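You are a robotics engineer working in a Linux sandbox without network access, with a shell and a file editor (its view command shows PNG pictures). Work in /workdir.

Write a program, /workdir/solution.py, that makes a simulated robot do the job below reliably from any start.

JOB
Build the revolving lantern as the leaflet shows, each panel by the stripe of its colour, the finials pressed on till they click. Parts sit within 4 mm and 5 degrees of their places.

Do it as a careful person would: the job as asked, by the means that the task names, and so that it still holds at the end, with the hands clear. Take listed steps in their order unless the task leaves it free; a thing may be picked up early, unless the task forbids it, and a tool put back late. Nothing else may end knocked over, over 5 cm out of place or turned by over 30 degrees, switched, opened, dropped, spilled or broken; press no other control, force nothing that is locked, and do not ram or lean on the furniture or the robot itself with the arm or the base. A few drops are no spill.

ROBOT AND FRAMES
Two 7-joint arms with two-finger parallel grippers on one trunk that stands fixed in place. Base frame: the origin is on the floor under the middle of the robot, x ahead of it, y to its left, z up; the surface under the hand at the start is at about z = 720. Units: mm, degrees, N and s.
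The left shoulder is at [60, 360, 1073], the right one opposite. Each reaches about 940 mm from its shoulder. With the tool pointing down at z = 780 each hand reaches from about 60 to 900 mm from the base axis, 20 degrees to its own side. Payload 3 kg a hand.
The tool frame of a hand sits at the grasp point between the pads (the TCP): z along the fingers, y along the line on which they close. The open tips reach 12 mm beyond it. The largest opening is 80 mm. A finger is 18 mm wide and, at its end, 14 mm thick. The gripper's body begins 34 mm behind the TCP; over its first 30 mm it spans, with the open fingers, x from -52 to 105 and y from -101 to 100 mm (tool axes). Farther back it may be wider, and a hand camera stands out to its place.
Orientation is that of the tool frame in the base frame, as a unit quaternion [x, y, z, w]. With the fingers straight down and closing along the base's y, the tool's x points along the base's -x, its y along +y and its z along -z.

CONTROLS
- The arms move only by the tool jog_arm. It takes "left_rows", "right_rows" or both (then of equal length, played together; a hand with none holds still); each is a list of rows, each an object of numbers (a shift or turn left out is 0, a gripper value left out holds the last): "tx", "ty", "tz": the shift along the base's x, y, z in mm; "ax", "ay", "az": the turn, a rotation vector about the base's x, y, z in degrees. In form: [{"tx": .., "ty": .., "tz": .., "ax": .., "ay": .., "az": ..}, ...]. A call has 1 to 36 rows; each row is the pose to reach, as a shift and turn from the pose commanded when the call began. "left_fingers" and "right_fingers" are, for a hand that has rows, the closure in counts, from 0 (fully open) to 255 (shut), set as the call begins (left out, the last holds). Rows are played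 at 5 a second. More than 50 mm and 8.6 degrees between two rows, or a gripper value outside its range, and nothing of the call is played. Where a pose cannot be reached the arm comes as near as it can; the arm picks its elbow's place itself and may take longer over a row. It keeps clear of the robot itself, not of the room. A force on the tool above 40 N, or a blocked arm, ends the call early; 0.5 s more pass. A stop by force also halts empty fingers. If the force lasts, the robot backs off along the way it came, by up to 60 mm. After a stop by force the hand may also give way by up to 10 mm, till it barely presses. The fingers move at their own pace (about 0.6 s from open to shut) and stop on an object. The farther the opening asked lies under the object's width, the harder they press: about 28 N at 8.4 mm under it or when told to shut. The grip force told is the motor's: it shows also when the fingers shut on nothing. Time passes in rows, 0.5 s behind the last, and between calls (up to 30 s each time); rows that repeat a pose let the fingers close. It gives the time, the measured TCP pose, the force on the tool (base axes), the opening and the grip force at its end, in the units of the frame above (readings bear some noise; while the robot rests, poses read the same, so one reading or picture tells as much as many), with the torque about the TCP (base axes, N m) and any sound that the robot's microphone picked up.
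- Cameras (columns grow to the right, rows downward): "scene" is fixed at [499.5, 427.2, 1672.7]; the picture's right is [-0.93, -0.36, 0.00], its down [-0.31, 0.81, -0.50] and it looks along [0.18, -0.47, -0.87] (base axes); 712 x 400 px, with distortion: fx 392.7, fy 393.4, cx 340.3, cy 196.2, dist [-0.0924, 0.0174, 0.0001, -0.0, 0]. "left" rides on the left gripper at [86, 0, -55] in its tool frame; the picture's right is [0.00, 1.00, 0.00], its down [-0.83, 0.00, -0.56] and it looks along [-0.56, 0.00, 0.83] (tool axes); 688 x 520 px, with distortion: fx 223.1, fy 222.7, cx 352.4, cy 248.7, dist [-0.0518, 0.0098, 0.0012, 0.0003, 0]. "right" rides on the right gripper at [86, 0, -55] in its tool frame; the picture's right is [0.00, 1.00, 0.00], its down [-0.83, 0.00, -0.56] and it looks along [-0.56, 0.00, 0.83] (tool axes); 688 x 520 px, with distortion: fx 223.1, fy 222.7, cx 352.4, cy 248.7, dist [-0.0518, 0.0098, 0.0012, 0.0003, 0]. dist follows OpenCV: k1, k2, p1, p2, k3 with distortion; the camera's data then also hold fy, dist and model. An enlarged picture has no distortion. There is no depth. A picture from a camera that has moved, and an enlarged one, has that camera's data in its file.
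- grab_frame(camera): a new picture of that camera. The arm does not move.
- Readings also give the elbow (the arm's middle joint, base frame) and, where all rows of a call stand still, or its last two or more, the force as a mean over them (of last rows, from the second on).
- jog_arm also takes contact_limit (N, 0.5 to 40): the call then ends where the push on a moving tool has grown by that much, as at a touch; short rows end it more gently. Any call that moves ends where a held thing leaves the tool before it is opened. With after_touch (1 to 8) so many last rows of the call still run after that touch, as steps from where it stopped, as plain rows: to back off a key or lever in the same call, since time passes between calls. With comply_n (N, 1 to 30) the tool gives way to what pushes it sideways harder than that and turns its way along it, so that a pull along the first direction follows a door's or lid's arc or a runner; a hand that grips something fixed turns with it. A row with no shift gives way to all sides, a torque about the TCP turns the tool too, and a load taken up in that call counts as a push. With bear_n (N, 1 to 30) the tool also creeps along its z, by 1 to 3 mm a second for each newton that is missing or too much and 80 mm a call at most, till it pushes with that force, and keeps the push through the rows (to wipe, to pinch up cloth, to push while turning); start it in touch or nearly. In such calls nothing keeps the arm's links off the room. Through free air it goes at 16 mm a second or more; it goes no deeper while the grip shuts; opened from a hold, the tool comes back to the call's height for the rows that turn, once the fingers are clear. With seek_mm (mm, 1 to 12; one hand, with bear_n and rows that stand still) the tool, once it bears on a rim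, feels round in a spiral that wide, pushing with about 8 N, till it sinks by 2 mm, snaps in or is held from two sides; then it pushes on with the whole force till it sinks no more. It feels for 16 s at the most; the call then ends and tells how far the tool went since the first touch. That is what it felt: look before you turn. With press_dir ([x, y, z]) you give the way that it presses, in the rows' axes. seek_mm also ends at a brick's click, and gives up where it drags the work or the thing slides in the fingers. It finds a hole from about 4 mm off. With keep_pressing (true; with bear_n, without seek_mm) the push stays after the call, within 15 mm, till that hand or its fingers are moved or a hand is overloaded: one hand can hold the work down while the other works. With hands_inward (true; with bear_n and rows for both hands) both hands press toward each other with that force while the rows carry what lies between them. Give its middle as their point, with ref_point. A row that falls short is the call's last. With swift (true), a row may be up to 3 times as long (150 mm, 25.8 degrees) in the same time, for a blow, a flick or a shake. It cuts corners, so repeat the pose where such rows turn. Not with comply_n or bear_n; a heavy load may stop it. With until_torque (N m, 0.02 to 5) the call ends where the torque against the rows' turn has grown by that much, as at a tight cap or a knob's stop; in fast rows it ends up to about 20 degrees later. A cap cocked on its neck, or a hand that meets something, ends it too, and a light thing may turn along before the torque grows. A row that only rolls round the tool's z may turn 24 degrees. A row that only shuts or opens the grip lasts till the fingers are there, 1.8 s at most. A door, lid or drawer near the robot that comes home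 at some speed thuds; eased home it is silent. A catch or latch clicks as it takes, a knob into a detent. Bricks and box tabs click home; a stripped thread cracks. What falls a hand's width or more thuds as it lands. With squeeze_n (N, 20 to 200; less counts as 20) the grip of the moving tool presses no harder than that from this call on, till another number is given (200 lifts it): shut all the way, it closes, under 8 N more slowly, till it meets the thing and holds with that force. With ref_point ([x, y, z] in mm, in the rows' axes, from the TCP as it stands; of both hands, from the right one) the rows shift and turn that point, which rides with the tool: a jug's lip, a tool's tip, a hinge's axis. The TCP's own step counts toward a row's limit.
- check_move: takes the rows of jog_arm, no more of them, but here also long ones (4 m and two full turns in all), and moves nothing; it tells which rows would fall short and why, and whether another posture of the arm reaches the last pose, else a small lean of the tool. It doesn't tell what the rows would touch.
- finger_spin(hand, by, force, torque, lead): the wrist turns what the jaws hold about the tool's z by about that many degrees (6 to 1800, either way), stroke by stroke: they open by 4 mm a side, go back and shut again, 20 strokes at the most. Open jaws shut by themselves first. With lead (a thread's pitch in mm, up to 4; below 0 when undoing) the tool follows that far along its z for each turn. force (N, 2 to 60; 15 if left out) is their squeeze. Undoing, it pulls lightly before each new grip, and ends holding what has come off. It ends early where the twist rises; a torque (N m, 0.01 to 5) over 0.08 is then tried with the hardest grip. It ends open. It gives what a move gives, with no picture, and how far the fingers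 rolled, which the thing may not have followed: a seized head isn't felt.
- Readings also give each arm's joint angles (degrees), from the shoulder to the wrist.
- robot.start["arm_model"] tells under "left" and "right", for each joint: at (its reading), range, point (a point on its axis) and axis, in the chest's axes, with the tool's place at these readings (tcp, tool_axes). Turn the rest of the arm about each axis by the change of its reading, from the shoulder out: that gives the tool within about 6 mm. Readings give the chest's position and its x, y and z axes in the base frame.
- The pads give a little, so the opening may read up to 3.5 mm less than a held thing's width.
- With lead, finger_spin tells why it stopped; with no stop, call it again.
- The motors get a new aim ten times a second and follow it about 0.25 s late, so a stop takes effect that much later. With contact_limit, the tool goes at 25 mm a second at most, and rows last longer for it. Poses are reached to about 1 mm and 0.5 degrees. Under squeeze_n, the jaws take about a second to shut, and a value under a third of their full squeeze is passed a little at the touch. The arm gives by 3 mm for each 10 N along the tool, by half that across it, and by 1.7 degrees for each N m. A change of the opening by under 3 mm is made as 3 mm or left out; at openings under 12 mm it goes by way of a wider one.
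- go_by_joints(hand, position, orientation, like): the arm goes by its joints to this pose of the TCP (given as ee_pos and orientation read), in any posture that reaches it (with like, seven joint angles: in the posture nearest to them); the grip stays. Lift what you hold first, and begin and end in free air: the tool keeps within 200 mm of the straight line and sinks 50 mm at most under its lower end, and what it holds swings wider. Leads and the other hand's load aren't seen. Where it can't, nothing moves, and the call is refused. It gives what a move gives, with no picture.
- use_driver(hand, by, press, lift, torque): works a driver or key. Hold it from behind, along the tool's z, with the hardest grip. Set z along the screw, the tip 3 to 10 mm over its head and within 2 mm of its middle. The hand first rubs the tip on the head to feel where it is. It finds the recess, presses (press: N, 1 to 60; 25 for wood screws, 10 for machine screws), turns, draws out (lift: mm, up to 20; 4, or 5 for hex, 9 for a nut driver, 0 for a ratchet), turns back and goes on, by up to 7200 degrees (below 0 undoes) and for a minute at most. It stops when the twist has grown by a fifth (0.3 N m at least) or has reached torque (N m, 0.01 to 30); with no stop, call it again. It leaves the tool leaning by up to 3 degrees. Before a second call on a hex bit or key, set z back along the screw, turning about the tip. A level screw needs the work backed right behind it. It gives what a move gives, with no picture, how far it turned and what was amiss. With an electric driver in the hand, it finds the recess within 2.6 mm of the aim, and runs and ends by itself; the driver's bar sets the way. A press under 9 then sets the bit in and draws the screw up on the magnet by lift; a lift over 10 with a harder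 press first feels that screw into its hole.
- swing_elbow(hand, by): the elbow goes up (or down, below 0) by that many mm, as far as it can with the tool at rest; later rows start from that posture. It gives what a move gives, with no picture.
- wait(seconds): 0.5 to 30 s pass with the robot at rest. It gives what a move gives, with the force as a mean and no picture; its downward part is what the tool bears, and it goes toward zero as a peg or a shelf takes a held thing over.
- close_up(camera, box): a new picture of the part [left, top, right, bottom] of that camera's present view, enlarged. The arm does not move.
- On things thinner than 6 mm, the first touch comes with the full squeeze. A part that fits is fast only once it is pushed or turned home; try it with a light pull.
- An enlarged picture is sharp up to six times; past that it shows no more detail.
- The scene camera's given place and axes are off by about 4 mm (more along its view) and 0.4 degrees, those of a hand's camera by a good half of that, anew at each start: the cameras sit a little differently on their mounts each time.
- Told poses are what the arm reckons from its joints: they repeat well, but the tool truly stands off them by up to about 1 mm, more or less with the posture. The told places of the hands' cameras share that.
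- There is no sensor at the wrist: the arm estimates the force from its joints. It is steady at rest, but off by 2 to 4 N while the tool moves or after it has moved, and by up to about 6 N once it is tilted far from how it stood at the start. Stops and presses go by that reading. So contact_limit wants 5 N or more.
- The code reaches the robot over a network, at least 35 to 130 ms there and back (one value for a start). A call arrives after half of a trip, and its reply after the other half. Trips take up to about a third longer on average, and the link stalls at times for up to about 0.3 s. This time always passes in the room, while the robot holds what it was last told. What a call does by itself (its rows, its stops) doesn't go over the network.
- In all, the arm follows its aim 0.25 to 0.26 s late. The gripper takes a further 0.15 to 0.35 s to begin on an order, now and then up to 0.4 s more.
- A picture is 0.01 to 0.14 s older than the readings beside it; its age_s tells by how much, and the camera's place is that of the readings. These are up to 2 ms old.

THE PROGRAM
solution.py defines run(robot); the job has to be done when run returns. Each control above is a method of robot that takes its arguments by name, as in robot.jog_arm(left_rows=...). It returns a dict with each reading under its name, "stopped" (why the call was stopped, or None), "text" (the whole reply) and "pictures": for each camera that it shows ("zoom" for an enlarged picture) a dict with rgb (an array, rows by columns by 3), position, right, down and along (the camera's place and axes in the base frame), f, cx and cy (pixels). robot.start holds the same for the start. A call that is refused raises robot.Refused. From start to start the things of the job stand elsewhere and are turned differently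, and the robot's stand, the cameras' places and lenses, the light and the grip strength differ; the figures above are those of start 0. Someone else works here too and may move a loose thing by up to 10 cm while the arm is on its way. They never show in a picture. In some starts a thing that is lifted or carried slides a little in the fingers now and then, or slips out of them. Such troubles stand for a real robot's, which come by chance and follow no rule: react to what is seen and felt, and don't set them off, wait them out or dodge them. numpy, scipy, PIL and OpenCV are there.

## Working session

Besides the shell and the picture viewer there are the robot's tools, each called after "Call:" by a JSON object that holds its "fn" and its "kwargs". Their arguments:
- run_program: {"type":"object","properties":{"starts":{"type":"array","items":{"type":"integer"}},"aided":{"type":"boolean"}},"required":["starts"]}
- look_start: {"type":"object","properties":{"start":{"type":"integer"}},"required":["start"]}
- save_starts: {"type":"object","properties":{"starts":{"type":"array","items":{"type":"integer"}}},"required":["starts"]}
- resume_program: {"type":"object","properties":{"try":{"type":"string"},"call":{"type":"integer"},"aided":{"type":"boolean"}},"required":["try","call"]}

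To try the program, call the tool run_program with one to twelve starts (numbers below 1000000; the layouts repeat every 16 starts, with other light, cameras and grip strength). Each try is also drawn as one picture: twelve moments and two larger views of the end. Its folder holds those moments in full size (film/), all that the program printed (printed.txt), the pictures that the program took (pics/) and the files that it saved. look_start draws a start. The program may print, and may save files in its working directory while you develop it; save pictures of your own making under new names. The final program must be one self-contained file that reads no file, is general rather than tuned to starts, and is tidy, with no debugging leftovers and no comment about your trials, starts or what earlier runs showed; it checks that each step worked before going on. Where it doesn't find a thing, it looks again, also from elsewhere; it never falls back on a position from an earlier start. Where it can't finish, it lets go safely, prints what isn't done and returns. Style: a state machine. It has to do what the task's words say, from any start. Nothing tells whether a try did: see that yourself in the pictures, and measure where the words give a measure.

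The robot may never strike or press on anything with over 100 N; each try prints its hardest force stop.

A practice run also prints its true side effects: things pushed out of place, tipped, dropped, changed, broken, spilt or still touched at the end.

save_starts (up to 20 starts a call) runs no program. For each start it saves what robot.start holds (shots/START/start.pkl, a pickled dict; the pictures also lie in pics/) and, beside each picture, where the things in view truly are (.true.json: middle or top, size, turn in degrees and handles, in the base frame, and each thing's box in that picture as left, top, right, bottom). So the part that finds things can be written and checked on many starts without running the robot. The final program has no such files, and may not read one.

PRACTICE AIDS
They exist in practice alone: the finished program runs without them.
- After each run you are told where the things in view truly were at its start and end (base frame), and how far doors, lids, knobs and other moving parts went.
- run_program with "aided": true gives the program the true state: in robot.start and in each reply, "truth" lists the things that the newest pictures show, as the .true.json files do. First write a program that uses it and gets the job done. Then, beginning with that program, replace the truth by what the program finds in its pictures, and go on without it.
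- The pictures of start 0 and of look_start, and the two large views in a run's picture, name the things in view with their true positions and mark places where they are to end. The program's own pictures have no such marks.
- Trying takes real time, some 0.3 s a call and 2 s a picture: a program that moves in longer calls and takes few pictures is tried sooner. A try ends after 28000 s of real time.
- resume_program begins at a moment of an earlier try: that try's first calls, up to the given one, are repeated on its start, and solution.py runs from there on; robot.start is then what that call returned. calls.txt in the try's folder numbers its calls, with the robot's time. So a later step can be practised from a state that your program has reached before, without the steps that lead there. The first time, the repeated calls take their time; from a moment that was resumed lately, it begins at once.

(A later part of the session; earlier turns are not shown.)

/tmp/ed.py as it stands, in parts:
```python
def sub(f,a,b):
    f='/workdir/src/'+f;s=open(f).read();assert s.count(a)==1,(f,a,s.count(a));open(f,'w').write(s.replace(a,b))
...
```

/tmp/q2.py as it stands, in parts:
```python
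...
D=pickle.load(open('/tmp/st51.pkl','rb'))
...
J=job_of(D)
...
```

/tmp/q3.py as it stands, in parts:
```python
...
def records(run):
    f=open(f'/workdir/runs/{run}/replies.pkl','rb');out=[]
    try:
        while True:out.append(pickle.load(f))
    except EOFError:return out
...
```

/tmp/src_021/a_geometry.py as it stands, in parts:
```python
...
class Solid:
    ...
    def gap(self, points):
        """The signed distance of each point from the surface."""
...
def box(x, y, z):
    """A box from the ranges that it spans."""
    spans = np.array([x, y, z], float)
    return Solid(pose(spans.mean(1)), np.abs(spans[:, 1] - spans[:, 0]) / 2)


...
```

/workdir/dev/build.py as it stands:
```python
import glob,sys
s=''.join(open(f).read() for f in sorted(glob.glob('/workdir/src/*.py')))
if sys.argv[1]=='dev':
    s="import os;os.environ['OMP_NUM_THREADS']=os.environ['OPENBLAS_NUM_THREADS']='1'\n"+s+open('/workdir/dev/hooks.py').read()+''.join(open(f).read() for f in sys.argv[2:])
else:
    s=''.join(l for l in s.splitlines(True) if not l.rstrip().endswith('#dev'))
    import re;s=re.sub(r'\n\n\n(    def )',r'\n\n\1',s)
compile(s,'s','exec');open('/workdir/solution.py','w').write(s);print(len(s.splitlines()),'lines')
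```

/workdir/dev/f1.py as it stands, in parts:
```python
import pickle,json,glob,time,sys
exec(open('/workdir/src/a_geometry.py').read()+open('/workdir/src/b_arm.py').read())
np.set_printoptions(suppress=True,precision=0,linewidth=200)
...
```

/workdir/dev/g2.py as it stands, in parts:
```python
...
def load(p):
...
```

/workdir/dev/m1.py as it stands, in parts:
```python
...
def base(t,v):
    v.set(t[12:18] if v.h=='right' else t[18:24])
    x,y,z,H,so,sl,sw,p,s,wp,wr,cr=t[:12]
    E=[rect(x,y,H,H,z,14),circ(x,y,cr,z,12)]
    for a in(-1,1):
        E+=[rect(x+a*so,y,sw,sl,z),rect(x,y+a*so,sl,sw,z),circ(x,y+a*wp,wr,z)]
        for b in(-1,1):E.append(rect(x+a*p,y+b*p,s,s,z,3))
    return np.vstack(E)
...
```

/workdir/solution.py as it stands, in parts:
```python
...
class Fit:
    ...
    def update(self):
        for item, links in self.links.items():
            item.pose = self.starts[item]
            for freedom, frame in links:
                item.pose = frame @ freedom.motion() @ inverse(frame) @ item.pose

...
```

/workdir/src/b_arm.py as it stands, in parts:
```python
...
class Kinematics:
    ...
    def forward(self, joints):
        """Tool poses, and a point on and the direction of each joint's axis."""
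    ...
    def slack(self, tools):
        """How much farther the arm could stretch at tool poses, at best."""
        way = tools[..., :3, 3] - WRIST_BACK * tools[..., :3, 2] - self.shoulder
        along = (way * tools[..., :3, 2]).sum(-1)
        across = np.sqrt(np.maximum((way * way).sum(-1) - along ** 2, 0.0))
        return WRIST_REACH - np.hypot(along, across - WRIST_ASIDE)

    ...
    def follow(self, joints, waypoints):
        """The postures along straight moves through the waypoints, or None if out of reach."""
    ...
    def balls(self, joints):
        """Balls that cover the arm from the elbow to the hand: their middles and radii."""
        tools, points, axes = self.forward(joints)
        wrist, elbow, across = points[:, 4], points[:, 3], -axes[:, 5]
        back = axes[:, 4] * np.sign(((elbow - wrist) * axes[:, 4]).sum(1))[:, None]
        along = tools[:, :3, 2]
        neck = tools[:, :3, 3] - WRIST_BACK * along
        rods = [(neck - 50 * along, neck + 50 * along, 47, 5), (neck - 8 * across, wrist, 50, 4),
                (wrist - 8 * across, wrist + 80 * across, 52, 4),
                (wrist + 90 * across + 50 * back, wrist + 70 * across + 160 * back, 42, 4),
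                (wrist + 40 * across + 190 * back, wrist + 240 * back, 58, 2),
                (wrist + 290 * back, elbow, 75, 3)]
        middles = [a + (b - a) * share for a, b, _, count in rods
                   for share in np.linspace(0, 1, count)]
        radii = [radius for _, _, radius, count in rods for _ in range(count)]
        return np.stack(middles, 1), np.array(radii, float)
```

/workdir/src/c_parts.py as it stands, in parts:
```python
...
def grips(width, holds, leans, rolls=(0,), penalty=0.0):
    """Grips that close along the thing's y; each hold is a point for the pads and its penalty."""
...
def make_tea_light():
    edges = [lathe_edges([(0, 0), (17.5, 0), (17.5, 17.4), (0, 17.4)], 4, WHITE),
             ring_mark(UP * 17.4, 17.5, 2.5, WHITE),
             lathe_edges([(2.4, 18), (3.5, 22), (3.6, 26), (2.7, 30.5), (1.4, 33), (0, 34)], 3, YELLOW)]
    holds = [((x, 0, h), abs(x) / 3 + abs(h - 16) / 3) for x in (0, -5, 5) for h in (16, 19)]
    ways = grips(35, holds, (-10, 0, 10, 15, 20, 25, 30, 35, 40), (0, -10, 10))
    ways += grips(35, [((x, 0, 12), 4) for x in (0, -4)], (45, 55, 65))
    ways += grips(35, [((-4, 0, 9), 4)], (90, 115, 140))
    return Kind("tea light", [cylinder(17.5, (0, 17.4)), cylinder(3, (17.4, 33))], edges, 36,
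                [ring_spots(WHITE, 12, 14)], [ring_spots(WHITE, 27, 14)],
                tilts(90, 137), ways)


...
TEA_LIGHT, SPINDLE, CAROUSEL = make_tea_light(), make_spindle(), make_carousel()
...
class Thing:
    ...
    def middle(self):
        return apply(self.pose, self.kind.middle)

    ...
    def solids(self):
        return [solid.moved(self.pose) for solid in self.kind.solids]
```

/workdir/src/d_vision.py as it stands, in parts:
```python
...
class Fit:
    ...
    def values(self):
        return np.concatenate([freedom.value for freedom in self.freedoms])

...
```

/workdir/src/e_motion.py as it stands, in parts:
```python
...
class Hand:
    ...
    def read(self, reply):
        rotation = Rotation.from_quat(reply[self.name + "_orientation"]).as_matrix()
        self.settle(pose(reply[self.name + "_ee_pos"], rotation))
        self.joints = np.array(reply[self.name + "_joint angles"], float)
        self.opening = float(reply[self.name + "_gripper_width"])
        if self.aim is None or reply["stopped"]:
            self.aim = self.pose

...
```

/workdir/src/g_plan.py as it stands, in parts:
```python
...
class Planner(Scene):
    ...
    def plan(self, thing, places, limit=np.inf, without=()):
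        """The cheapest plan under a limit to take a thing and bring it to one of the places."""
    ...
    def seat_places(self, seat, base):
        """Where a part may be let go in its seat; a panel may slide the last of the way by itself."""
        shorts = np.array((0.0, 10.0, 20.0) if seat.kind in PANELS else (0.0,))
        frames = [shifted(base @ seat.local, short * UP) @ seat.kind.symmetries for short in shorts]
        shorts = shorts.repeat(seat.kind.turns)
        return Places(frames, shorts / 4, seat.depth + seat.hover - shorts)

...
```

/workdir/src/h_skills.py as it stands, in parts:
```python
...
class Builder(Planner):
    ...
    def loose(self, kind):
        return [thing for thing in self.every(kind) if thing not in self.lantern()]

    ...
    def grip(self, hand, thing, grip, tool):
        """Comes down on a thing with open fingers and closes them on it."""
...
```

```bash
cd /workdir; cat > /tmp/q5.py <<'E'
import json,glob,numpy as np
Bs={0:(760,-80),1:(810,-130),2:(760,20),3:(810,-80),4:(760,-180),5:(810,-180),6:(810,-130),7:(760,-80),8:(810,-30),9:(810,-130),10:(760,-180),11:(760,-80),12:(760,-180),13:(810,-80),14:(810,-180),15:(810,-80)}
for s in sorted(int(d.split('/')[1]) for d in glob.glob('shots/*')):
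    T={}
    for f in glob.glob(f'shots/{s}/pics/*.true.json'):
        for t in json.load(open(f))['things']: T[(t['name'],tuple(t['centre']))]=t
    B=np.array(Bs[s%16])
    print(s,B,[(t['name'].split()[-1][:3],*(np.array(t['centre'][:2])-B).round().astype(int).tolist(),t['tilt']) for t in T.values() if t['name'].split()[-1] in('light','carousel')])
E
python /tmp/q5.py
```

```text
0 [760 -80] [('lig', 81, -409, 0), ('lig', 65, -113, 0), ('car', -116, -269, 0)]
1 [ 810 -130] [('lig', 4, -135, 0), ('lig', -215, -313, 30), ('car', -196, -165, 0)]
2 [760  20] [('lig', -149, -436, 27), ('lig', -166, -312, 0), ('car', -125, -148, 0)]
3 [810 -80] [('lig', 76, -180, 0), ('lig', 105, -402, 0), ('car', -175, -377, 0)]
4 [ 760 -180] [('lig', 72, -241, 0), ('lig', -64, -446, 0), ('car', -133, -162, 0)]
5 [ 810 -180] [('lig', -222, -279, 0), ('lig', 89, -252, 0), ('car', -110, -385, 0)]
6 [ 810 -130] [('lig', -161, -388, 0), ('lig', -214, -41, 33), ('car', 88, -306, 0)]
7 [760 -80] [('lig', -189, 146, 0), ('lig', 75, -278, 0), ('car', -194, -429, 16)]
8 [810 -30] [('lig', 83, -140, 0), ('lig', -218, -300, 0), ('car', -118, -168, 0)]
9 [ 810 -130] [('lig', 88, -131, 0), ('lig', -222, -219, 0), ('car', 95, -347, 0)]
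10 [ 760 -180] [('lig', -213, -114, 37), ('lig', -213, -280, 36), ('car', -175, -360, 0)]
11 [760 -80] [('lig', -214, 35, 33), ('lig', -63, -122, 0), ('car', -104, -452, 13)]
12 [ 760 -180] [('lig', -198, 60, 0), ('lig', -212, -59, 43), ('car', 78, -222, 0)]
13 [810 -80] [('lig', -193, -434, 35), ('lig', -219, -211, 24), ('car', -102, -346, 0)]
14 [ 810 -180] [('lig', -92, -222, 0), ('lig', -117, -445, 0), ('car', -220, -260, 18)]
15 [810 -80] [('lig', -172, -137, 0), ('lig', 40, -453, 0), ('car', -109, -456, 0)]
200 [810 -30] [('lig', 83, -140, 0), ('lig', -218, -300, 0), ('car', -118, -168, 0)]
201 [ 810 -130] [('lig', 88, -131, 0), ('lig', -222, -219, 0), ('car', 95, -347, 0)]
202 [ 760 -180] [('lig', -213, -114, 37), ('lig', -213, -280, 36), ('car', -175, -360, 0)]
203 [760 -80] [('lig', -214, 35, 33), ('lig', -63, -122, 0), ('car', -104, -452, 13)]
204 [ 760 -180] [('lig', -198, 60, 0), ('lig', -212, -59, 43), ('car', 78, -222, 0)]
205 [810 -80] [('lig', -193, -434, 35), ('lig', -219, -211, 24), ('car', -102, -346, 0)]
206 [ 810 -180] [('lig', -92, -222, 0), ('lig', -117, -445, 0), ('car', -220, -260, 18)]
207 [810 -80] [('lig', -172, -137, 0), ('lig', 40, -453, 0), ('car', -109, -456, 0)]
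208 [760 -80] [('lig', 81, -409, 0), ('lig', 65, -113, 0), ('car', -116, -269, 0)]
209 [ 810 -130] [('lig', 4, -135, 0), ('lig', -215, -313, 30), ('car', -196, -165, 0)]
210 [760  20] [('lig', -149, -436, 27), ('lig', -166, -312, 0), ('car', -125, -148, 0)]
211 [810 -80] [('lig', 76, -180, 0), ('lig', 105, -402, 0), ('car', -175, -377, 0)]
212 [ 760 -180] [('lig', 72, -241, 0), ('lig', -64, -446, 0), ('car', -133, -162, 0)]
213 [ 810 -180] [('lig', -222, -279, 0), ('lig', 89, -252, 0), ('car', -110, -385, 0)]
214 [ 810 -130] [('lig', -161, -388, 0), ('lig', -214, -41, 33), ('car', 88, -306, 0)]
215 [760 -80] [('lig', -189, 146, 0), ('lig', 75, -278, 0), ('car', -194, -429, 16)]
216 [810 -30] [('lig', 83, -140, 0), ('lig', -218, -300, 0), ('car', -118, -168, 0)]
217 [ 810 -130] [('lig', 88, -131, 0), ('lig', -222, -219, 0), ('car', 95, -347, 0)]
218 [ 760 -180] [('lig', -213, -114, 37), ('lig', -213, -280, 36), ('car', -175, -360, 0)]
219 [760 -80] [('lig', -214, 35, 33), ('lig', -63, -122, 0), ('car', -104, -452, 13)]
```

```bash
cd /workdir; ls -d runs/*_start{3,19,35,51,67,83,99} 2>/dev/null; for r in $(ls -d runs/*_start{3,19,35} 2>/dev/null); do echo == $r; cat $r/printed.txt | tail -3; grep -E "unblock|task (tea|red|yellow)|PRINT" $r/log.txt | head -12 | cut -c1-200; done
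```

```text
runs/011_start3
runs/017_start19
runs/018_start19
runs/019_start35
runs/022_start51
== runs/011_start3


end
== runs/017_start19
Trouble: the left hand finds no way to [688. -28. 788.].
Trouble: the left hand finds no way to [688. -28. 788.].
Not in place: tea light, tea light, spindle, carousel, post, post, post, post, red panel, yellow panel, yellow panel, red panel, crown, finial, finial, finial, finial.
#39 PRINT Trouble: the left hand finds no way to [688. -28. 788.].
#40 PRINT Trouble: the left hand finds no way to [688. -28. 788.].
#42 PRINT Trouble: the left hand finds no way to [688. -28. 788.].
#43 PRINT Trouble: the left hand finds no way to [688. -28. 788.].
#45 PRINT Trouble: the left hand finds no way to [688. -28. 788.].
#47 PRINT Trouble: the left hand finds no way to [688. -28. 788.].
#48 PRINT Trouble: the left hand finds no way to [688. -28. 788.].
#50 PRINT Not in place: tea light, tea light, spindle, carousel, post, post, post, post, red panel, yellow panel, yellow panel, red panel, crown, finial, finial, finial, finial.
== runs/018_start19
Trouble: the left hand finds no way to [ 420.  470. 1120.].
Trouble: the left hand finds no way to [ 420.  470. 1120.].
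Not in place: tea light, tea light, spindle, carousel, post, post, post, post, red panel, yellow panel, yellow panel, red panel, crown, finial, finial, finial, finial.
#53 PRINT Trouble: the left hand finds no way to [ 420.  470. 1120.].
#54 PRINT Trouble: the left hand finds no way to [ 420.  470. 1120.].
#55 PRINT Trouble: the left hand finds no way to [ 420.  470. 1120.].
#56 PRINT Trouble: the left hand finds no way to [ 420.  470. 1120.].
#57 PRINT Trouble: the left hand finds no way to [ 420.  470. 1120.].
#58 PRINT Trouble: the left hand finds no way to [ 420.  470. 1120.].
#59 PRINT Trouble: the left hand finds no way to [ 420.  470. 1120.].
#60 PRINT Trouble: the left hand finds no way to [ 420.  470. 1120.].
#63 PRINT Not in place: tea light, tea light, spindle, carousel, post, post, post, post, red panel, yellow panel, yellow panel, red panel, crown, finial, finial, finial, finial.
== runs/019_start35
The lantern is built.
#102 unblock
#102 task yellow panel [  21.7 -363.4   58.7] tilt 2 right c5.7 to [ -13. -413.    0.] tilt 12 z [ -0.4  -0.  -10. ] [ 2.1  0.  -9.8] t=256 real=552 cpu=110
#131 task tea light [ 105.  -403.5   16. ] tilt 1 right c15.8 to [-39.8  31.9  21.9] tilt 0 z [ 4.2  0.4 -9.1] [ 2.7 -3.2 -9.1] t=329 real=703 cpu=139
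#155 unblock
#155 task red panel [  22.1 -225.9   59.6] tilt 2 right c5.6 to [ -12.7 -175.5    1.5] tilt 12 z [ -0.4   0.  -10. ] [ 2.1  0.  -9.8] t=386 real=791 cpu=154
#186 task tea light [  76.2 -180.9   16.1] tilt 0 right c8.8 to [-39.8 -30.3  22.6] tilt 0 z [ 4.2 -0.  -9.1] [-1.5  4.  -9.1] t=453 real=902 cpu=169
#369 task red panel [ -31.6 -174.4   54.3] tilt 18 right c17.0 to [18.   1.3 48.5] tilt 0 z [ 2.8 -5.  -8.2] [ 0.   5.  -8.7] t=724 real=1378 cpu=187
#398 task yellow panel [ -49.3 -225.4   56.6] tilt 5 right c2.3 to [-40.   58.9  27.8] tilt 0 z [ 0.8  1.7 -9.8] [ 1.7 -0.  -9.9] t=775 real=1481 cpu=195
#426 task yellow panel [ -32.3 -414.8   56.4] tilt 19 right c3.1 to [-39.9 -57.6  27.9] tilt 0 z [ 3.2  0.1 -9.5] [  0.  -0. -10.] t=827 real=1585 cpu=198
#453 task red panel [ -49.8 -362.5   56.8] tilt 5 right c2.2 to [-97.8   0.8  27.6] tilt 0 z [  0.9  -0.  -10. ] [ -0.  -0. -10.] t=872 real=1661 cpu=201
#632 PRINT The lantern is built.grep: runs/011_start3/log.txt: No such file or directory
```

```bash
cd /workdir; cat > /tmp/q6.py <<'E'
exec(open('/tmp/q3.py').read().split("R=[x")[0])
h=J.right
red=box((765.5,768.5),(-494,-390),(732,850))
for run,ks in(('019_start35',range(131,140)),('022_start51',[208])):
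  R=[x for x in records(run)[1:] if not isinstance(x[2],str)]
  for k in ks:
    r=R[k-1][2]
    if R[k-1][0]!='jog_arm':continue
    j=np.array(r['right_joint angles']);m,rad=h.arm.balls(j[None]);T,P,A=h.arm.forward(j)
    print(k,j,r['right_ee_pos'],P[0,4],'across',-A[0,5].round(2)*100,'z',T[0,:3,2]*100,(red.gap(m[0])-rad)[4:14])
E
python /tmp/q6.py
```

```text
132 [ -19.3   74.8   20.    49.9  -17.8   33.6 -191.6] [909.0, -482.9, 793.1] [ 742.  -481.8  944.4] across [ -7. -99.  -7.] z [ 42.1   3.8 -90.6] [ 66.4  92.2  72.3  56.8  47.3  45.8  44.6  50.   62.9 113.1]
134 [ -18.1   81.9   20.3   42.3  -17.3   34.1 -193.1] [908.3, -482.6, 753.4] [ 742.  -480.8  905.6] across [-10. -99. -10.] z [ 41.9   4.7 -90.7] [40.3 57.  34.7 17.9 10.4  8.8  7.9 16.9 35.4 86.3]
135 [ -18.1   81.9   20.3   42.3  -17.3   34.1 -193.1] [908.3, -482.7, 753.4] [ 742.  -480.8  905.6] across [-10. -99. -10.] z [ 41.9   4.7 -90.7] [40.3 57.  34.7 17.9 10.4  8.8  7.9 16.9 35.4 86.3]
136 [ -19.6   75.1   20.6   49.5  -17.8   34.  -191.7] [908.9, -482.6, 793.0] [ 742.3 -483.1  944.4] across [ -7. -99.  -8.] z [ 41.9   4.6 -90.7] [ 66.3  92.1  72.2  56.7  47.2  45.7  44.4  50.   63.1 113. ]
137 [ 30.8  61.   -3.7  66.9 -28.2  50.6 -83.3] [766.6, -43.2, 793.0] [648.3 -39.5 984.2] across [ 67. -61.  42.] z [ 27.5 -32.4 -90.5] [362.1 392.  374.3 358.  343.2 346.1 328.8 313.1 299.1 314.2]
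138 [ 30.8  61.   -3.6  66.7 -28.2  50.8 -83.4] [766.7, -42.7, 793.1] [648.5 -38.5 985.4] across [ 67. -61.  42.] z [ 27.5 -32.4 -90.5] [363.2 393.3 375.6 359.2 344.4 347.3 330.  314.4 300.4 315.4]
208 [ -15.4   83.4   19.7   37.7  -36.6   38.4 -150.3] [912.3, -481.8, 759.5] [ 750.6 -462.1  914.5] across [  9. -97.  21.] z [ 39.2 -16.4 -90.5] [50.1 63.5 42.  25.2 16.2 12.7 18.3 26.  42.  89. ]
```

```bash
cd /workdir; cat src/h_skills.py
```

```text
# ----------------------------------------------------------------------------------------------
# Skills: gripping, measuring a held part against its seat, steering it, and letting go.
# ----------------------------------------------------------------------------------------------
TOUCH = 7.0                # N; the push at which a guarded move ends
GIVE = 4.5                 # how far short of its aim a light touch at the end leaves the tool
PRESS = 33.0               # N; the most that a finial is pressed with
PRESS_TRAVEL = 16.0        # beyond the touch; the arm gives by so much under a firm push
PLACE_SHIFT, PLACE_TURN = 4.0, 5.0


class Builder(Planner):
    """The planner, the lantern's seats and the single moves of the work."""

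    def __init__(self, robot):
        super().__init__(robot)
        self.seats = lantern_seats()

    def lantern(self):
        return [self.base] + [seat.thing for seat in self.seats if seat.thing]

    def loose(self, kind):
        return [thing for thing in self.every(kind) if thing not in self.lantern()]

    def set_fingers(self, hand, opening):
        self.play(hand, [hand.aim], opening)

    def grip(self, hand, thing, grip, tool):
        """Comes down on a thing with open fingers and closes them on it."""
        above, opening = shifted(tool, 14 * rising(tool)), hand.opening
        self.glide(hand, [above, tool], step=8.0, contact_limit=TOUCH + 1)
        if distance(hand.pose, tool) > GIVE:
            raise Trouble(f"the fingers met something on the way to a {thing.kind.name}")
        self.set_fingers(hand, 0.0)
        self.note("grip", thing, width=hand.opening, off=hand.pose[:3, 3] - tool[:3, 3])  #dev
        if not max(0.5, grip.width - 6) < hand.opening < grip.width + 2:
            self.set_fingers(hand, opening)
            raise Trouble(f"the fingers didn't close on a {thing.kind.name}")
        hand.load, hand.hold, hand.grip_width = thing, inverse(grip.tool), hand.opening
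        thing.views, thing.support, thing.sunk, thing.is_aside = [], None, 0.0, False

    def rise(self, hand, by, way=None):
        """Lifts the hand, and tells whether nothing has held it back."""
        target = shifted(hand.aim, by * (rising(hand.aim) if way is None else way))
        return not self.glide(hand, [target], step=8.0, rest=0, contact_limit=2 * TOUCH)["stopped"]

    def let_go(self, hand, opening):
        self.set_fingers(hand, opening)
        hand.load = hand.hold = None
        self.rise(hand, PICK_RISE)

    def post_watcher(self, hand, points, lowest):
        """Brings the other hand to look at the points along the fingers' closing line.

        It leaves room for the hand to go down to the lowest pose. Gives the hands that see them."""
        watcher, path = self.other(hand), hand.arm.follow(hand.joints, [lowest])
        keep_off = hand.solids(margin=ARM_MARGIN)
        keep_off += hand.solids(lowest, path[-1], ARM_MARGIN) if path is not None else []
        top = shifted(hand.pose, 25 * UP)
        keep_off += hand.gripper(top) + [CAMERA_BODY.moved(top)] + hand.load.solids()
        aslant = 45 if hand.load.kind is FINIAL else 0

        def leaves_room():
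            nearer = 8 * unit((watcher.pose - hand.pose)[:3, 3] * (1, 1, 0))
            return self.has_room(hand, shifted(lowest, nearer - PRESS_TRAVEL * UP))

        if self.face(watcher, points, heading(hand.pose[:3, 1]) + aslant, 35, 230, alone=False,
                     suits=leaves_room, period=180 - 2 * aslant, keep_off=keep_off,
                     hidden_by=self.solids(hand.load) + hand.solids()):
            return [hand, watcher]
        self.travel(watcher, watcher.home, alone=False)
        return [hand]

    def gauge(self, thing, seat, lookers, holder=None):
        """Measures a part and the lantern around its seat in the same pictures.

        The lantern is placed as the first of the lookers reckons it. Gives the part's quality."""
        near = [guide.thing for guide in seat.guides] + self.every(CROWN) * (seat.kind is FINIAL)
        for guide in seat.guides:
            yaw = yaw_of(inverse(self.base.pose) @ guide.thing.pose)
            guide.thing.pose = self.base.pose @ guide.local @ flat_pose(0, 0, 0, np.clip(wrapped(yaw, 90), -4, 4))
        mouth = apply(seat.entry(self.base.pose), seat.kind.skin * (1, 1, 0))
        views = [self.picture(hand, np.vstack([mouth, thing.skin()]), 34) for hand in lookers]
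        before, frame = self.base.pose, pose(mouth.mean(0))
        fit = Fit(views, [thing, self.base] + near, self.solids(thing, self.base, *near))
        whole = fit.free([self.base] + near + [thing] * (holder is None), (1.2, 1.2, 0.6, 0.1, 0.1, 0.5), frame)
        plays = [fit.free([other], (0.3, 0.3, 0.3, 0.35, 0.35, 1.0 if other.kind is CROWN else 2.0))
                 for other in near]
        fit.search(whole, 3.0, [self.base] + near, views[:1])
        for view in views[1:]:
            fit.search(fit.free([view], (1.3, 1.3, 1.3, 0.08, 0.08, 0.08), frame), 4.0, [self.base] + near, [view])
        for other, play in zip(near, plays):
            fit.search(play, 4.0, [other])
        if holder:
            play, pitch = 1.5 if thing.kind.is_round else 0.6, min(2.5, thing.kind.radius / 15)
            own = fit.free([thing], (2.0, 1.0, 2.0, min(play, pitch), pitch, play), holder.pose)
        else:
            own = fit.free([thing], (1.5, 1.5, 1.5, 1.5, 1.5, 2.0), pose(thing.middle()))
        fit.search(own, 5.0, [thing])
        fit.refine()
        quality = fit.quality(thing)
        if quality < GOOD_FIT + 0.1:
            quality = fit.start_over(own, thing, (4, 1, 5, 1.5, 10, 1.5) if holder else (5, 5, 5, 4, 4, 4))
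        for other in self.lantern():
            if other not in fit.things:
                other.pose = self.base.pose @ inverse(before) @ other.pose
        frame_quality = max(fit.quality(other) for other in [self.base] + near)
        self.note("gauge", thing, views=views, things=fit.things, q=quality, fq=frame_quality, own=own.value, whole=whole.value[[0, 1, 2, 5]])  #dev
        if frame_quality < GOOD_FIT:
            raise LanternMoved("the lantern isn't where it was")
        if holder:
            holder.hold = inverse(holder.pose) @ thing.pose
        return quality

    def find_lantern(self):
        """Finds the base anew, and takes it that the parts on it have moved along."""
        before, parts = self.base.pose, self.lantern()[1:]
        hand = min(self.hands, key=lambda hand: (hand.load is not None, abs(hand.arm.shoulder[1] - before[1, 3])))
        top = self.region((-80, 80), (-80, 80), BASE_HEIGHT)
        views = self.tour([(hand, [top], azimuth, 45, 300) for azimuth in (180, 180 - 55 * hand.arm.side)])
        if not views or self.measure(self.base, views, (4, 4, 0.3, 0.05, 0.05, 2), (14.0, 5.0)) < GOOD_FIT:
            self.base.pose = before
            self.seek(self.base)
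        self.base.pose, self.base.in_doubt = BASE.twin(self.base.pose, before), False
        for part in parts:
            part.pose = self.base.pose @ inverse(before) @ part.pose

    def steer(self, hand, goal, **options):
        """Brings the held part to a pose, turning it only if its tilt or yaw is truly off."""
        thing = hand.load
        goal = thing.kind.twin(goal, thing.pose)
        if angle_between(goal, thing.pose) > 0.55:
            target = goal @ inverse(thing.pose) @ hand.aim
        else:
            target = shifted(hand.aim, goal[:3, 3] - thing.pose[:3, 3])
        return self.glide(hand, [target], **options)

    def slide(self, hand, position, **options):
        """Shifts the held part's origin to a position without turning it."""
        return self.glide(hand, [shifted(hand.aim, position - hand.load.pose[:3, 3])], **options)

    def push_down(self, hand, by):
        """Presses down by so much at most, and tells whether a click has been heard."""
        self.glide(hand, [shifted(hand.aim, -by * UP)], step=1.5, rest=2, contact_limit=PRESS)
        return "snap" in self.heard or "click" in self.heard

    def depth_in(self, thing, seat):
        """How far the highest point of a part's underside is past its seat's entry."""
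        underside = apply(thing.pose, thing.kind.skin * (1, 1, 0))
        return seat.entry(self.base.pose)[2, 3] - underside[:, 2].max()

    def misfit(self, seat, thing):
        """How far a part is from its place: in mm at its middle, and in degrees."""
        place = seat.kind.twin(self.base.pose @ seat.local, thing.pose)
        return (float(np.linalg.norm(apply(place, seat.kind.middle) - thing.middle())),
                angle_between(place, thing.pose))
```

```bash
cd /workdir; cp -r src /tmp/src_022b; python - <<'E'
exec(open('/workdir/dev/ed.py').read())
sub('c_parts.py','''    ways += grips(35, [((-4, 0, 9), 4)], (90, 115, 140))
''','''    ways += grips(35, [((-4, 0, 9), 4)], (90, 115, 140))
    ways += grips(7.2, [((x, 0, 30.5), 6 + abs(x) / 6) for x in (-3, -6)], (15, 20, 22.5, 25, 30))
''')
sub('b_arm.py','''(neck - 8 * across, wrist, 50, 4),
                (wrist - 8 * across, wrist + 80 * across, 52, 4),''','''(neck - 8 * across, wrist, 53, 4),
                (wrist - 14 * across, wrist + 80 * across, 60, 4),''')
E
cat > /tmp/q7.py <<'E'
exec(open('/tmp/q2.py').read().split("if __name__")[0])
h=J.right
light=J.loose(TEA_LIGHT)[0];seat=[s for s in J.seats if not s.thing][0]
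t0=time.time();P=J.plan(light,J.seat_places(seat,J.base.pose));print(time.time()-t0,P and (P.cost,P.grip.width,P.pick.posture,P.pick.tool,h.arm.slack(P.pick.tool)))
if P:
  j=h.arm.follow(P.pick.posture,[P.pick.tool])[-1];print(j);m,rad=h.arm.balls(j[None])
  for t in J.things:
        g=np.min([s.gap(m[0])-rad for s in t.solids()],0)
        if g.min()<40:print('  ',t.kind.name,t.middle(),np.round(g[g<40],0),np.flatnonzero(g<40),m[0][g.argmin()])
E
python /tmp/q7.py
```

```text
12.518937110900879 (np.float64(17.619249150274506), 7.2, array([ -15.8,   72. ,   14.1,   51.9,  -23.5,   33.3, -165.1]), array([[   0.9,   -0.2,    0.4,  909. ],
       [  -0.2,   -1. ,   -0.1, -481.6],
       [   0.4,    0. ,   -0.9,  764.7],
       [   0. ,    0. ,    0. ,    1. ]]), np.float64(6.208369451288377))
[ -14.8   78.5   13.8   45.6  -23.3   32.9 -165.8]
   red panel [ 761.6 -443.3  788.2] [29. 18.  9. 12. 18. 34.] [ 7  8  9 10 11 12] [ 743.5 -453.7  915.1]
   yellow panel [ 779.3 -494.5  787.8] [31. 22. 13. 16. 20. 23.] [ 7  8  9 10 11 12] [ 743.5 -453.7  915.1]
```

```bash
cd /workdir; cat > /tmp/q8.py <<'E'
exec(open('/tmp/q3.py').read().split("R=[x")[0])
R=[x for x in records('022_start51')[1:] if not isinstance(x[2],str)]
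n=186;last=R[n-1][2];last['pictures']={}
for h in J.hands:h.aim=None;h.read(last)
D.update(hands=[(h.mount_error,h.board_colour,h.aim) for h in J.hands],n=n,last=last)
pickle.dump(D,open('/workdir/state.pkl','wb'))
E
python /tmp/q8.py; cat > /tmp/stop.py <<'E'

_J2=Job
def Job(robot):
    job=_J2(robot);ch=job.choose
    def choose():
        return job.finish if job.seats[2].thing else ch()
    job.choose=choose;job.first=choose
    return job
E
cat dev/resume.py /tmp/stop.py > /tmp/res2.py; python dev/build.py dev /tmp/res2.py; tail -22 solution.py | cut -c1-150; sed -n 184,188p runs/022_start51/calls.txt | cut -c1-150
```

```text
2685 lines
    globals()['print']=lambda *a:(_p(*a),_LOG.write('#%d PRINT %s\n'%(job.robot.n,' '.join(map(str,a)))),_LOG.flush())
    job=Job(_Logged(robot));job.run();_LOG.write('end t=%.0f real=%.0f cpu=%.0f\n'%(job.robot.t,_tm.time()-_T0,_tm.process_time()));_LOG.close()

_Job=Job
def Job(robot):
    st=_pk.load(open('/workdir/state.pkl','rb'));_pk.dump(st,open('state.pkl','wb'));now=robot.start;robot.start=st['start'];robot.n=st['n']
    job=_Job(robot);K={k.name:k for k in list(globals().values()) if isinstance(k,Kind)}
    job.things=T=[Thing(K[n],p) for n,p,_ in st['things']]
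    for t,(_,_,s) in zip(T,st['things']):t.support=None if s is None else T[s]
    for seat,i in zip(job.seats,st['seats']):seat.thing=None if i is None else T[i]
    job.base,job.board=job.every(BASE)[0],job.every(BOARD)[0];job.origin,job.site=st['origin'],st['site']
    for h,(m,c,a) in zip(job.hands,st['hands']):h.read(now if h.name+'_ee_pos' in now else st['last']);h.mount_error,h.board_colour,h.aim=m,c,a
    job.first=job.choose
    return job

_J2=Job
def Job(robot):
    job=_J2(robot);ch=job.choose
    def choose():
        return job.finish if job.seats[2].thing else ch()
    job.choose=choose;job.first=choose
    return job
184 476.4 s jog_arm
185 476.4 s close_up
186 476.6 s close_up
187 511.0 s jog_arm
188 514.4 s jog_armTraceback (most recent call last):
  File "/tmp/q8.py", line 4, in <module>
    for h in J.hands:h.aim=None;h.read(last)
                                ~~~~~~^^^^^^
  File "all", line 1067, in read
KeyError: 'left_orientation'
```

```bash
cd /workdir; sed -i 's/^n=186/n=184/' /tmp/q8.py; python /tmp/q8.py; ls -la state.pkl
```

```text
-rw-r--r-- 1 agent agent 3014207 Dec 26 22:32 state.pkl
```

Call:
{"fn": "resume_program", "kwargs": {"try": "022_start51", "call": 184}}

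```text
start 51: the program ran to its end; ended at 671 s after 144 calls; force stops 0; side effects: none; picture: runs/024_start51/film.png
truly, at the start (base frame, mm): lantern post middle [665.0, 270.0, 811.0], turned -90.0 degrees; red lantern panel middle [832.0, -305.0, 791.0], turned -90.0 degrees; lantern post middle [665.0, 220.0, 811.0], turned -90.0 degrees; yellow lantern panel middle [767.0, -305.0, 791.0], turned -90.0 degrees; lantern post middle [665.0, 170.0, 811.0], turned -90.0 degrees; red lantern panel middle [767.0, -442.0, 791.0], turned -90.0 degrees; lantern post middle [665.0, 120.0, 811.0], turned -90.0 degrees; yellow lantern panel middle [832.0, -442.0, 791.0], turned -90.0 degrees; battery tea light middle [886.0, -260.0, 749.0], turned 8.0 degrees; battery tea light middle [915.0, -482.0, 749.0], turned -155.0 degrees; lantern spindle middle [665.0, 320.0, 791.0], turned -90.0 degrees; carp carousel middle [635.0, -457.0, 766.0], turned -55.0 degrees; lantern crown middle [810.0, 190.0, 744.0], turned -90.0 degrees; gilt finial middle [696.0, 24.0, 741.0], turned 133.0 degrees; gilt finial middle [690.0, -31.0, 741.0], turned -167.0 degrees; gilt finial middle [681.0, -120.0, 741.0], turned -166.0 degrees
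truly, at the end (base frame, mm): lantern post middle [665.0, 270.0, 811.0], turned -90.0 degrees; red lantern panel middle [778.0, -257.0, 788.0], turned 90.0 degrees; lantern post middle [665.0, 220.0, 811.0], turned -90.0 degrees; yellow lantern panel middle [761.0, -305.0, 791.0], turned -90.0 degrees; lantern post middle [665.0, 170.0, 811.0], turned -90.0 degrees; red lantern panel middle [761.0, -442.0, 791.0], turned -90.0 degrees; lantern post middle [665.0, 120.0, 811.0], turned -90.0 degrees; yellow lantern panel middle [779.0, -493.0, 788.0], turned 90.0 degrees; battery tea light middle [770.0, -50.0, 771.0], turned -43.0 degrees; battery tea light middle [769.0, -112.0, 771.0], turned 146.0 degrees; lantern spindle middle [769.0, -81.0, 798.0], turned -44.0 degrees; carp carousel middle [635.0, -457.0, 766.0], turned -55.0 degrees; lantern crown middle [810.0, 190.0, 744.0], turned -90.0 degrees; gilt finial middle [628.0, -240.0, 744.0], turned 166.0 degrees; gilt finial middle [628.0, -72.0, 744.0], turned -160.0 degrees; gilt finial middle [628.0, 49.0, 744.0], turned -163.0 degrees
Trouble: a spindle doesn't go into its seat.
Not in place: carousel, post, post, post, post, red panel, yellow panel, yellow panel, red panel, crown, finial, finial, finial, finial.
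```

```bash
cd /workdir; cut -c1-190 runs/024_start51/log.txt; ls runs/024_start51/ov | tr '\n' ' '
```

```text
#184 task tea light [ 105.7 -403.    16.6] tilt 0 right c17.6 to [-40.7 -32.9  23.2] tilt 0 z [ 4.1 -0.9 -9.1] [ 1.4 -4.  -9.1] t=0 real=13 cpu=13
#187 confirm quality 0.75 moved [ 1.4 -0.8  2.4]
#189 grip width 6.80 off [0.3 0.5 0.6]
#193 gauge q 0.77 fq 0.75 own [ 0.8  0.3 -1.6 -1.5  0.3 -0.4] whole [-0.3 -1.5  2.4 -0.2]
#195 gauge q 0.80 fq 0.74 own [ 0.2  0.3  0.3 -0.   0.1  0.2] whole [ 0.1 -0.2  0.  -0. ]
#198 lined off [-0.2  0.6  1.1] turn [ 0.2  0.4 -0. ]
#200 gauge q 0.79 fq 0.73 own [-0.2 -0.2 -0.3  0.1  0.3  0. ] whole [-0.1  0.1  0.1  0. ]
#200 enter depth 3.93 F [-0.6 -0.8  0.5]
#201 lower left [ 0.  -0.   0.8]
#204 gauge q 0.80 fq 0.74 own [ 0.3  0.1  0.2 -0.6  0.5  0. ] whole [-0.2 -0.2  0.  -0. ]
#204 inspect off 0.28 turned 1.05 at [  0.2 -31.   22. ]
#204 task spindle [-144.6  399.3   59. ] tilt 0 left c2.2 to [-41.   -3.8  10.6] tilt 0 z [ 2.4 -2.4 -9.4] [ 2.9 -1.8 -9.4] t=528 real=69 cpu=23
#207 confirm quality 0.78 moved [-1.  -1.7  0.2]
#209 grip width 7.30 off [ 0.6 -0.5  0.5]
#215 gauge q 0.56 fq 0.70 own [-1.6 -2.7  0.6 -0.3  0.2  0.5] whole [ 1.6 -0.2 -3.5 -0. ]
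#219 gauge q 0.52 fq 0.59 own [ 3.4  0.3 -7.8  0.3  0.   0.2] whole [ 0.8 -0.3 -0.7 -0.1]
#223 lined off [ 1.7 -1.   7.2] turn [-0.1  0.4 -0. ]
   #224 jog_arm stopped=stopped in row 6 (left hand): the force on the tool changed by as much heard=None
#226 gauge q 0.48 fq 0.61 own [ 0.3  0.1 -0.6  0.2  1.1  0. ] whole [-0.   0.1 -0.2 -0. ]
#226 enter depth -8.05 F [-1.1  0.1  2.2]
#229 gauge q 0.51 fq 0.59 own [ 0.  -0.2  0.8 -0.   0.1  0. ] whole [ 0.1 -0.2 -0.1  0. ]
   #231 jog_arm stopped=stopped in row 3 (left hand): the force on the tool changed by as much heard=None
#233 gauge q 0.48 fq 0.61 own [-0.2  0.1 -0.7 -0.1  0.1  0.2] whole [-0.1  0.1  0.2  0. ]
#236 lined off [ 1.5 -1.1  7.5] turn [ 0.1  0.7 -0. ]
   #237 jog_arm stopped=stopped in row 8 (left hand): the force on the tool changed by as much heard=None
#239 gauge q 0.50 fq 0.61 own [-0.6 -0.1 -1.3  0.1  1.   0.1] whole [ 0.2 -0.2 -0.2  0. ]
#239 enter depth -7.24 F [-1.4  0.9  2.1]
#242 gauge q 0.52 fq 0.60 own [-0.1 -0.1  0.1  0.1  0.2  0.1] whole [ 0.1  0.  -0.2  0. ]
#246 gauge q 0.48 fq 0.61 own [-0.  -0.  -0.6  0.1 -0.   0.1] whole [-0.4 -0.   0.2 -0. ]
#249 lined off [ 2.1 -1.1  7.4] turn [ 0.3  1.  -0. ]
   #250 jog_arm stopped=stopped in row 6 (left hand): the force on the tool changed by as much heard=None
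#252 gauge q 0.49 fq 0.62 own [-1.2 -0.  -1.7  0.   0.7  0. ] whole [ 0.2  0.   0.1 -0. ]
#252 enter depth -6.50 F [-1.5 -0.3  3. ]
#255 gauge q 0.52 fq 0.60 own [-0.2 -0.2 -1.1 -0.1  0.3  0.1] whole [-0.1 -0.  -0.1  0. ]
#259 gauge q 0.49 fq 0.61 own [ 0.4  0.   0.8  0.  -0.1 -0.1] whole [0.1 0.1 0.1 0. ]
#262 lined off [ 0.3 -0.6  6.3] turn [ 0.3  0.6 -0. ]
   #263 jog_arm stopped=stopped in row 6 (left hand): the force on the tool changed by as much heard=None
#265 gauge q 0.48 fq 0.61 own [ 0.1  0.5 -0.3  0.2  0.2  0.2] whole [ 0.   0.2 -0.1 -0. ]
#265 enter depth -6.62 F [1.2 0.  6.1]
#268 gauge q 0.52 fq 0.60 own [-0.6 -0.4 -0.6 -0.   0.2  0. ] whole [-0.1 -0.3 -0.2  0. ]
#272 gauge q 0.49 fq 0.61 own [ 0.4  0.4  0.1 -0.1  0.1  0. ] whole [ 0.   0.3  0.1 -0. ]
#275 lined off [ 1.4 -0.8  6.9] turn [ 0.3  0.7 -0. ]
   #276 jog_arm stopped=stopped in row 7 (left hand): the force on the tool changed by as much heard=None
#278 gauge q 0.47 fq 0.62 own [ 1.6 -0.4  3.1 -0.2  1.2 -0. ] whole [-0.2 -0.2  0.2 -0. ]
#278 enter depth -0.93 F [-2.6  2.2  4.1]
#279 PRINT Trouble: a spindle doesn't go into its seat.
#279 recover
#286 gauge q 0.59 fq 0.70 own [-5.6 -0.3  2.2  0.4  0.1 -0.1] whole [0.7 1.6 0.4 0.2]
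#289 gauge q 0.54 fq 0.50 own [ 3.3  0.1  0.4 -0.3  0.5 -0.2] whole [ 0.4  0.1  0.1 -0.1]
#292 lined off [ 0.6 -0.4  1.4] turn [ 0.2 -0.3  0. ]
#295 gauge q 0.57 fq 0.48 own [-0.1 -0.2  0.  -0.1 -0.  -0.4] whole [ 0.2 -0.4  0.  -0.1]
#295 enter depth 1.13 F [-0.3  0.7  7.4]
#298 gauge q 0.59 fq 0.60 own [-2.1  0.2 -0.2 -0.1 -0.2  0.2] whole [-0.2  0.2 -0.   0.1]
#301 gauge q 0.57 fq 0.50 own [ 1.2  0.2 -0.7  0.2 -0.   0.3] whole [ 0.3 -0.1 -0.1 -0. ]
#304 lined off [-0.1  1.   1.4] turn [ 0.1  0.1 -0. ]
   #305 jog_arm stopped=stopped in row 5 (left hand): the force on the tool changed by as much heard=None
#307 gauge q 0.59 fq 0.60 own [-1.3 -0.4  1.1  0.1  0.2  0.1] whole [-0.1 -0.  -0.   0.1]
#307 enter depth 0.08 F [-1.6  0.5  2.9]
#310 gauge q 0.61 fq 0.61 own [-0.2 -0.  -0.4 -0.2  0.  -0.1] whole [ 0.2 -0.1  0.2 -0. ]
#313 gauge q 0.59 fq 0.60 own [-0.4 -0.  -0.2  0.2 -0.1 -0.3] whole [0.2 0.  0.  0. ]
#316 lined off [ 0.4 -0.7  1.3] turn [ 0.3 -0.  -0. ]
#319 gauge q 0.56 fq 0.48 own [ 3.   0.3  0.1  0.3  0.  -0.1] whole [-0.1  0.  -0.2 -0. ]
#319 enter depth 6.79 F [-2.2  0.6  1.3]
#321 lower left [-0.3 -0.1  0.5]
#325 gauge q 0.66 fq 0.49 own [-5.  -1.9  0.4  0.   0.1  0.3] whole [0.2 0.2 0.3 0. ]
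#325 inspect off 3.69 turned 0.50 at [-3.8 -1.3  7.3]
#325 finish
#327 elbow by 27.63 left 3.75
#328 PRINT Not in place: carousel, post, post, post, post, red panel, yellow panel, yellow panel, red panel, crown, finial, finial, finial, finial.
end t=671 real=351 cpu=54
187_confirm.jpg 193_gauge.jpg 195_gauge.jpg 200_gauge.jpg 204_gauge.jpg 207_confirm.jpg 215_gauge.jpg 219_gauge.jpg 226_gauge.jpg 229_gauge.jpg 233_gauge.jpg 239_gauge.jpg 242_gauge.jpg 246_gauge.jpg 252_gauge.jpg 255_gauge.jpg 259_gauge.jpg 265_gauge.jpg 268_gauge.jpg 272_gauge.jpg 278_gauge.jpg 286_gauge.jpg 289_gauge.jpg 295_gauge.jpg 298_gauge.jpg 301_gauge.jpg 307_gauge.jpg 310_gauge.jpg 313_gauge.jpg 319_gauge.jpg 325_gauge.jpg 
```

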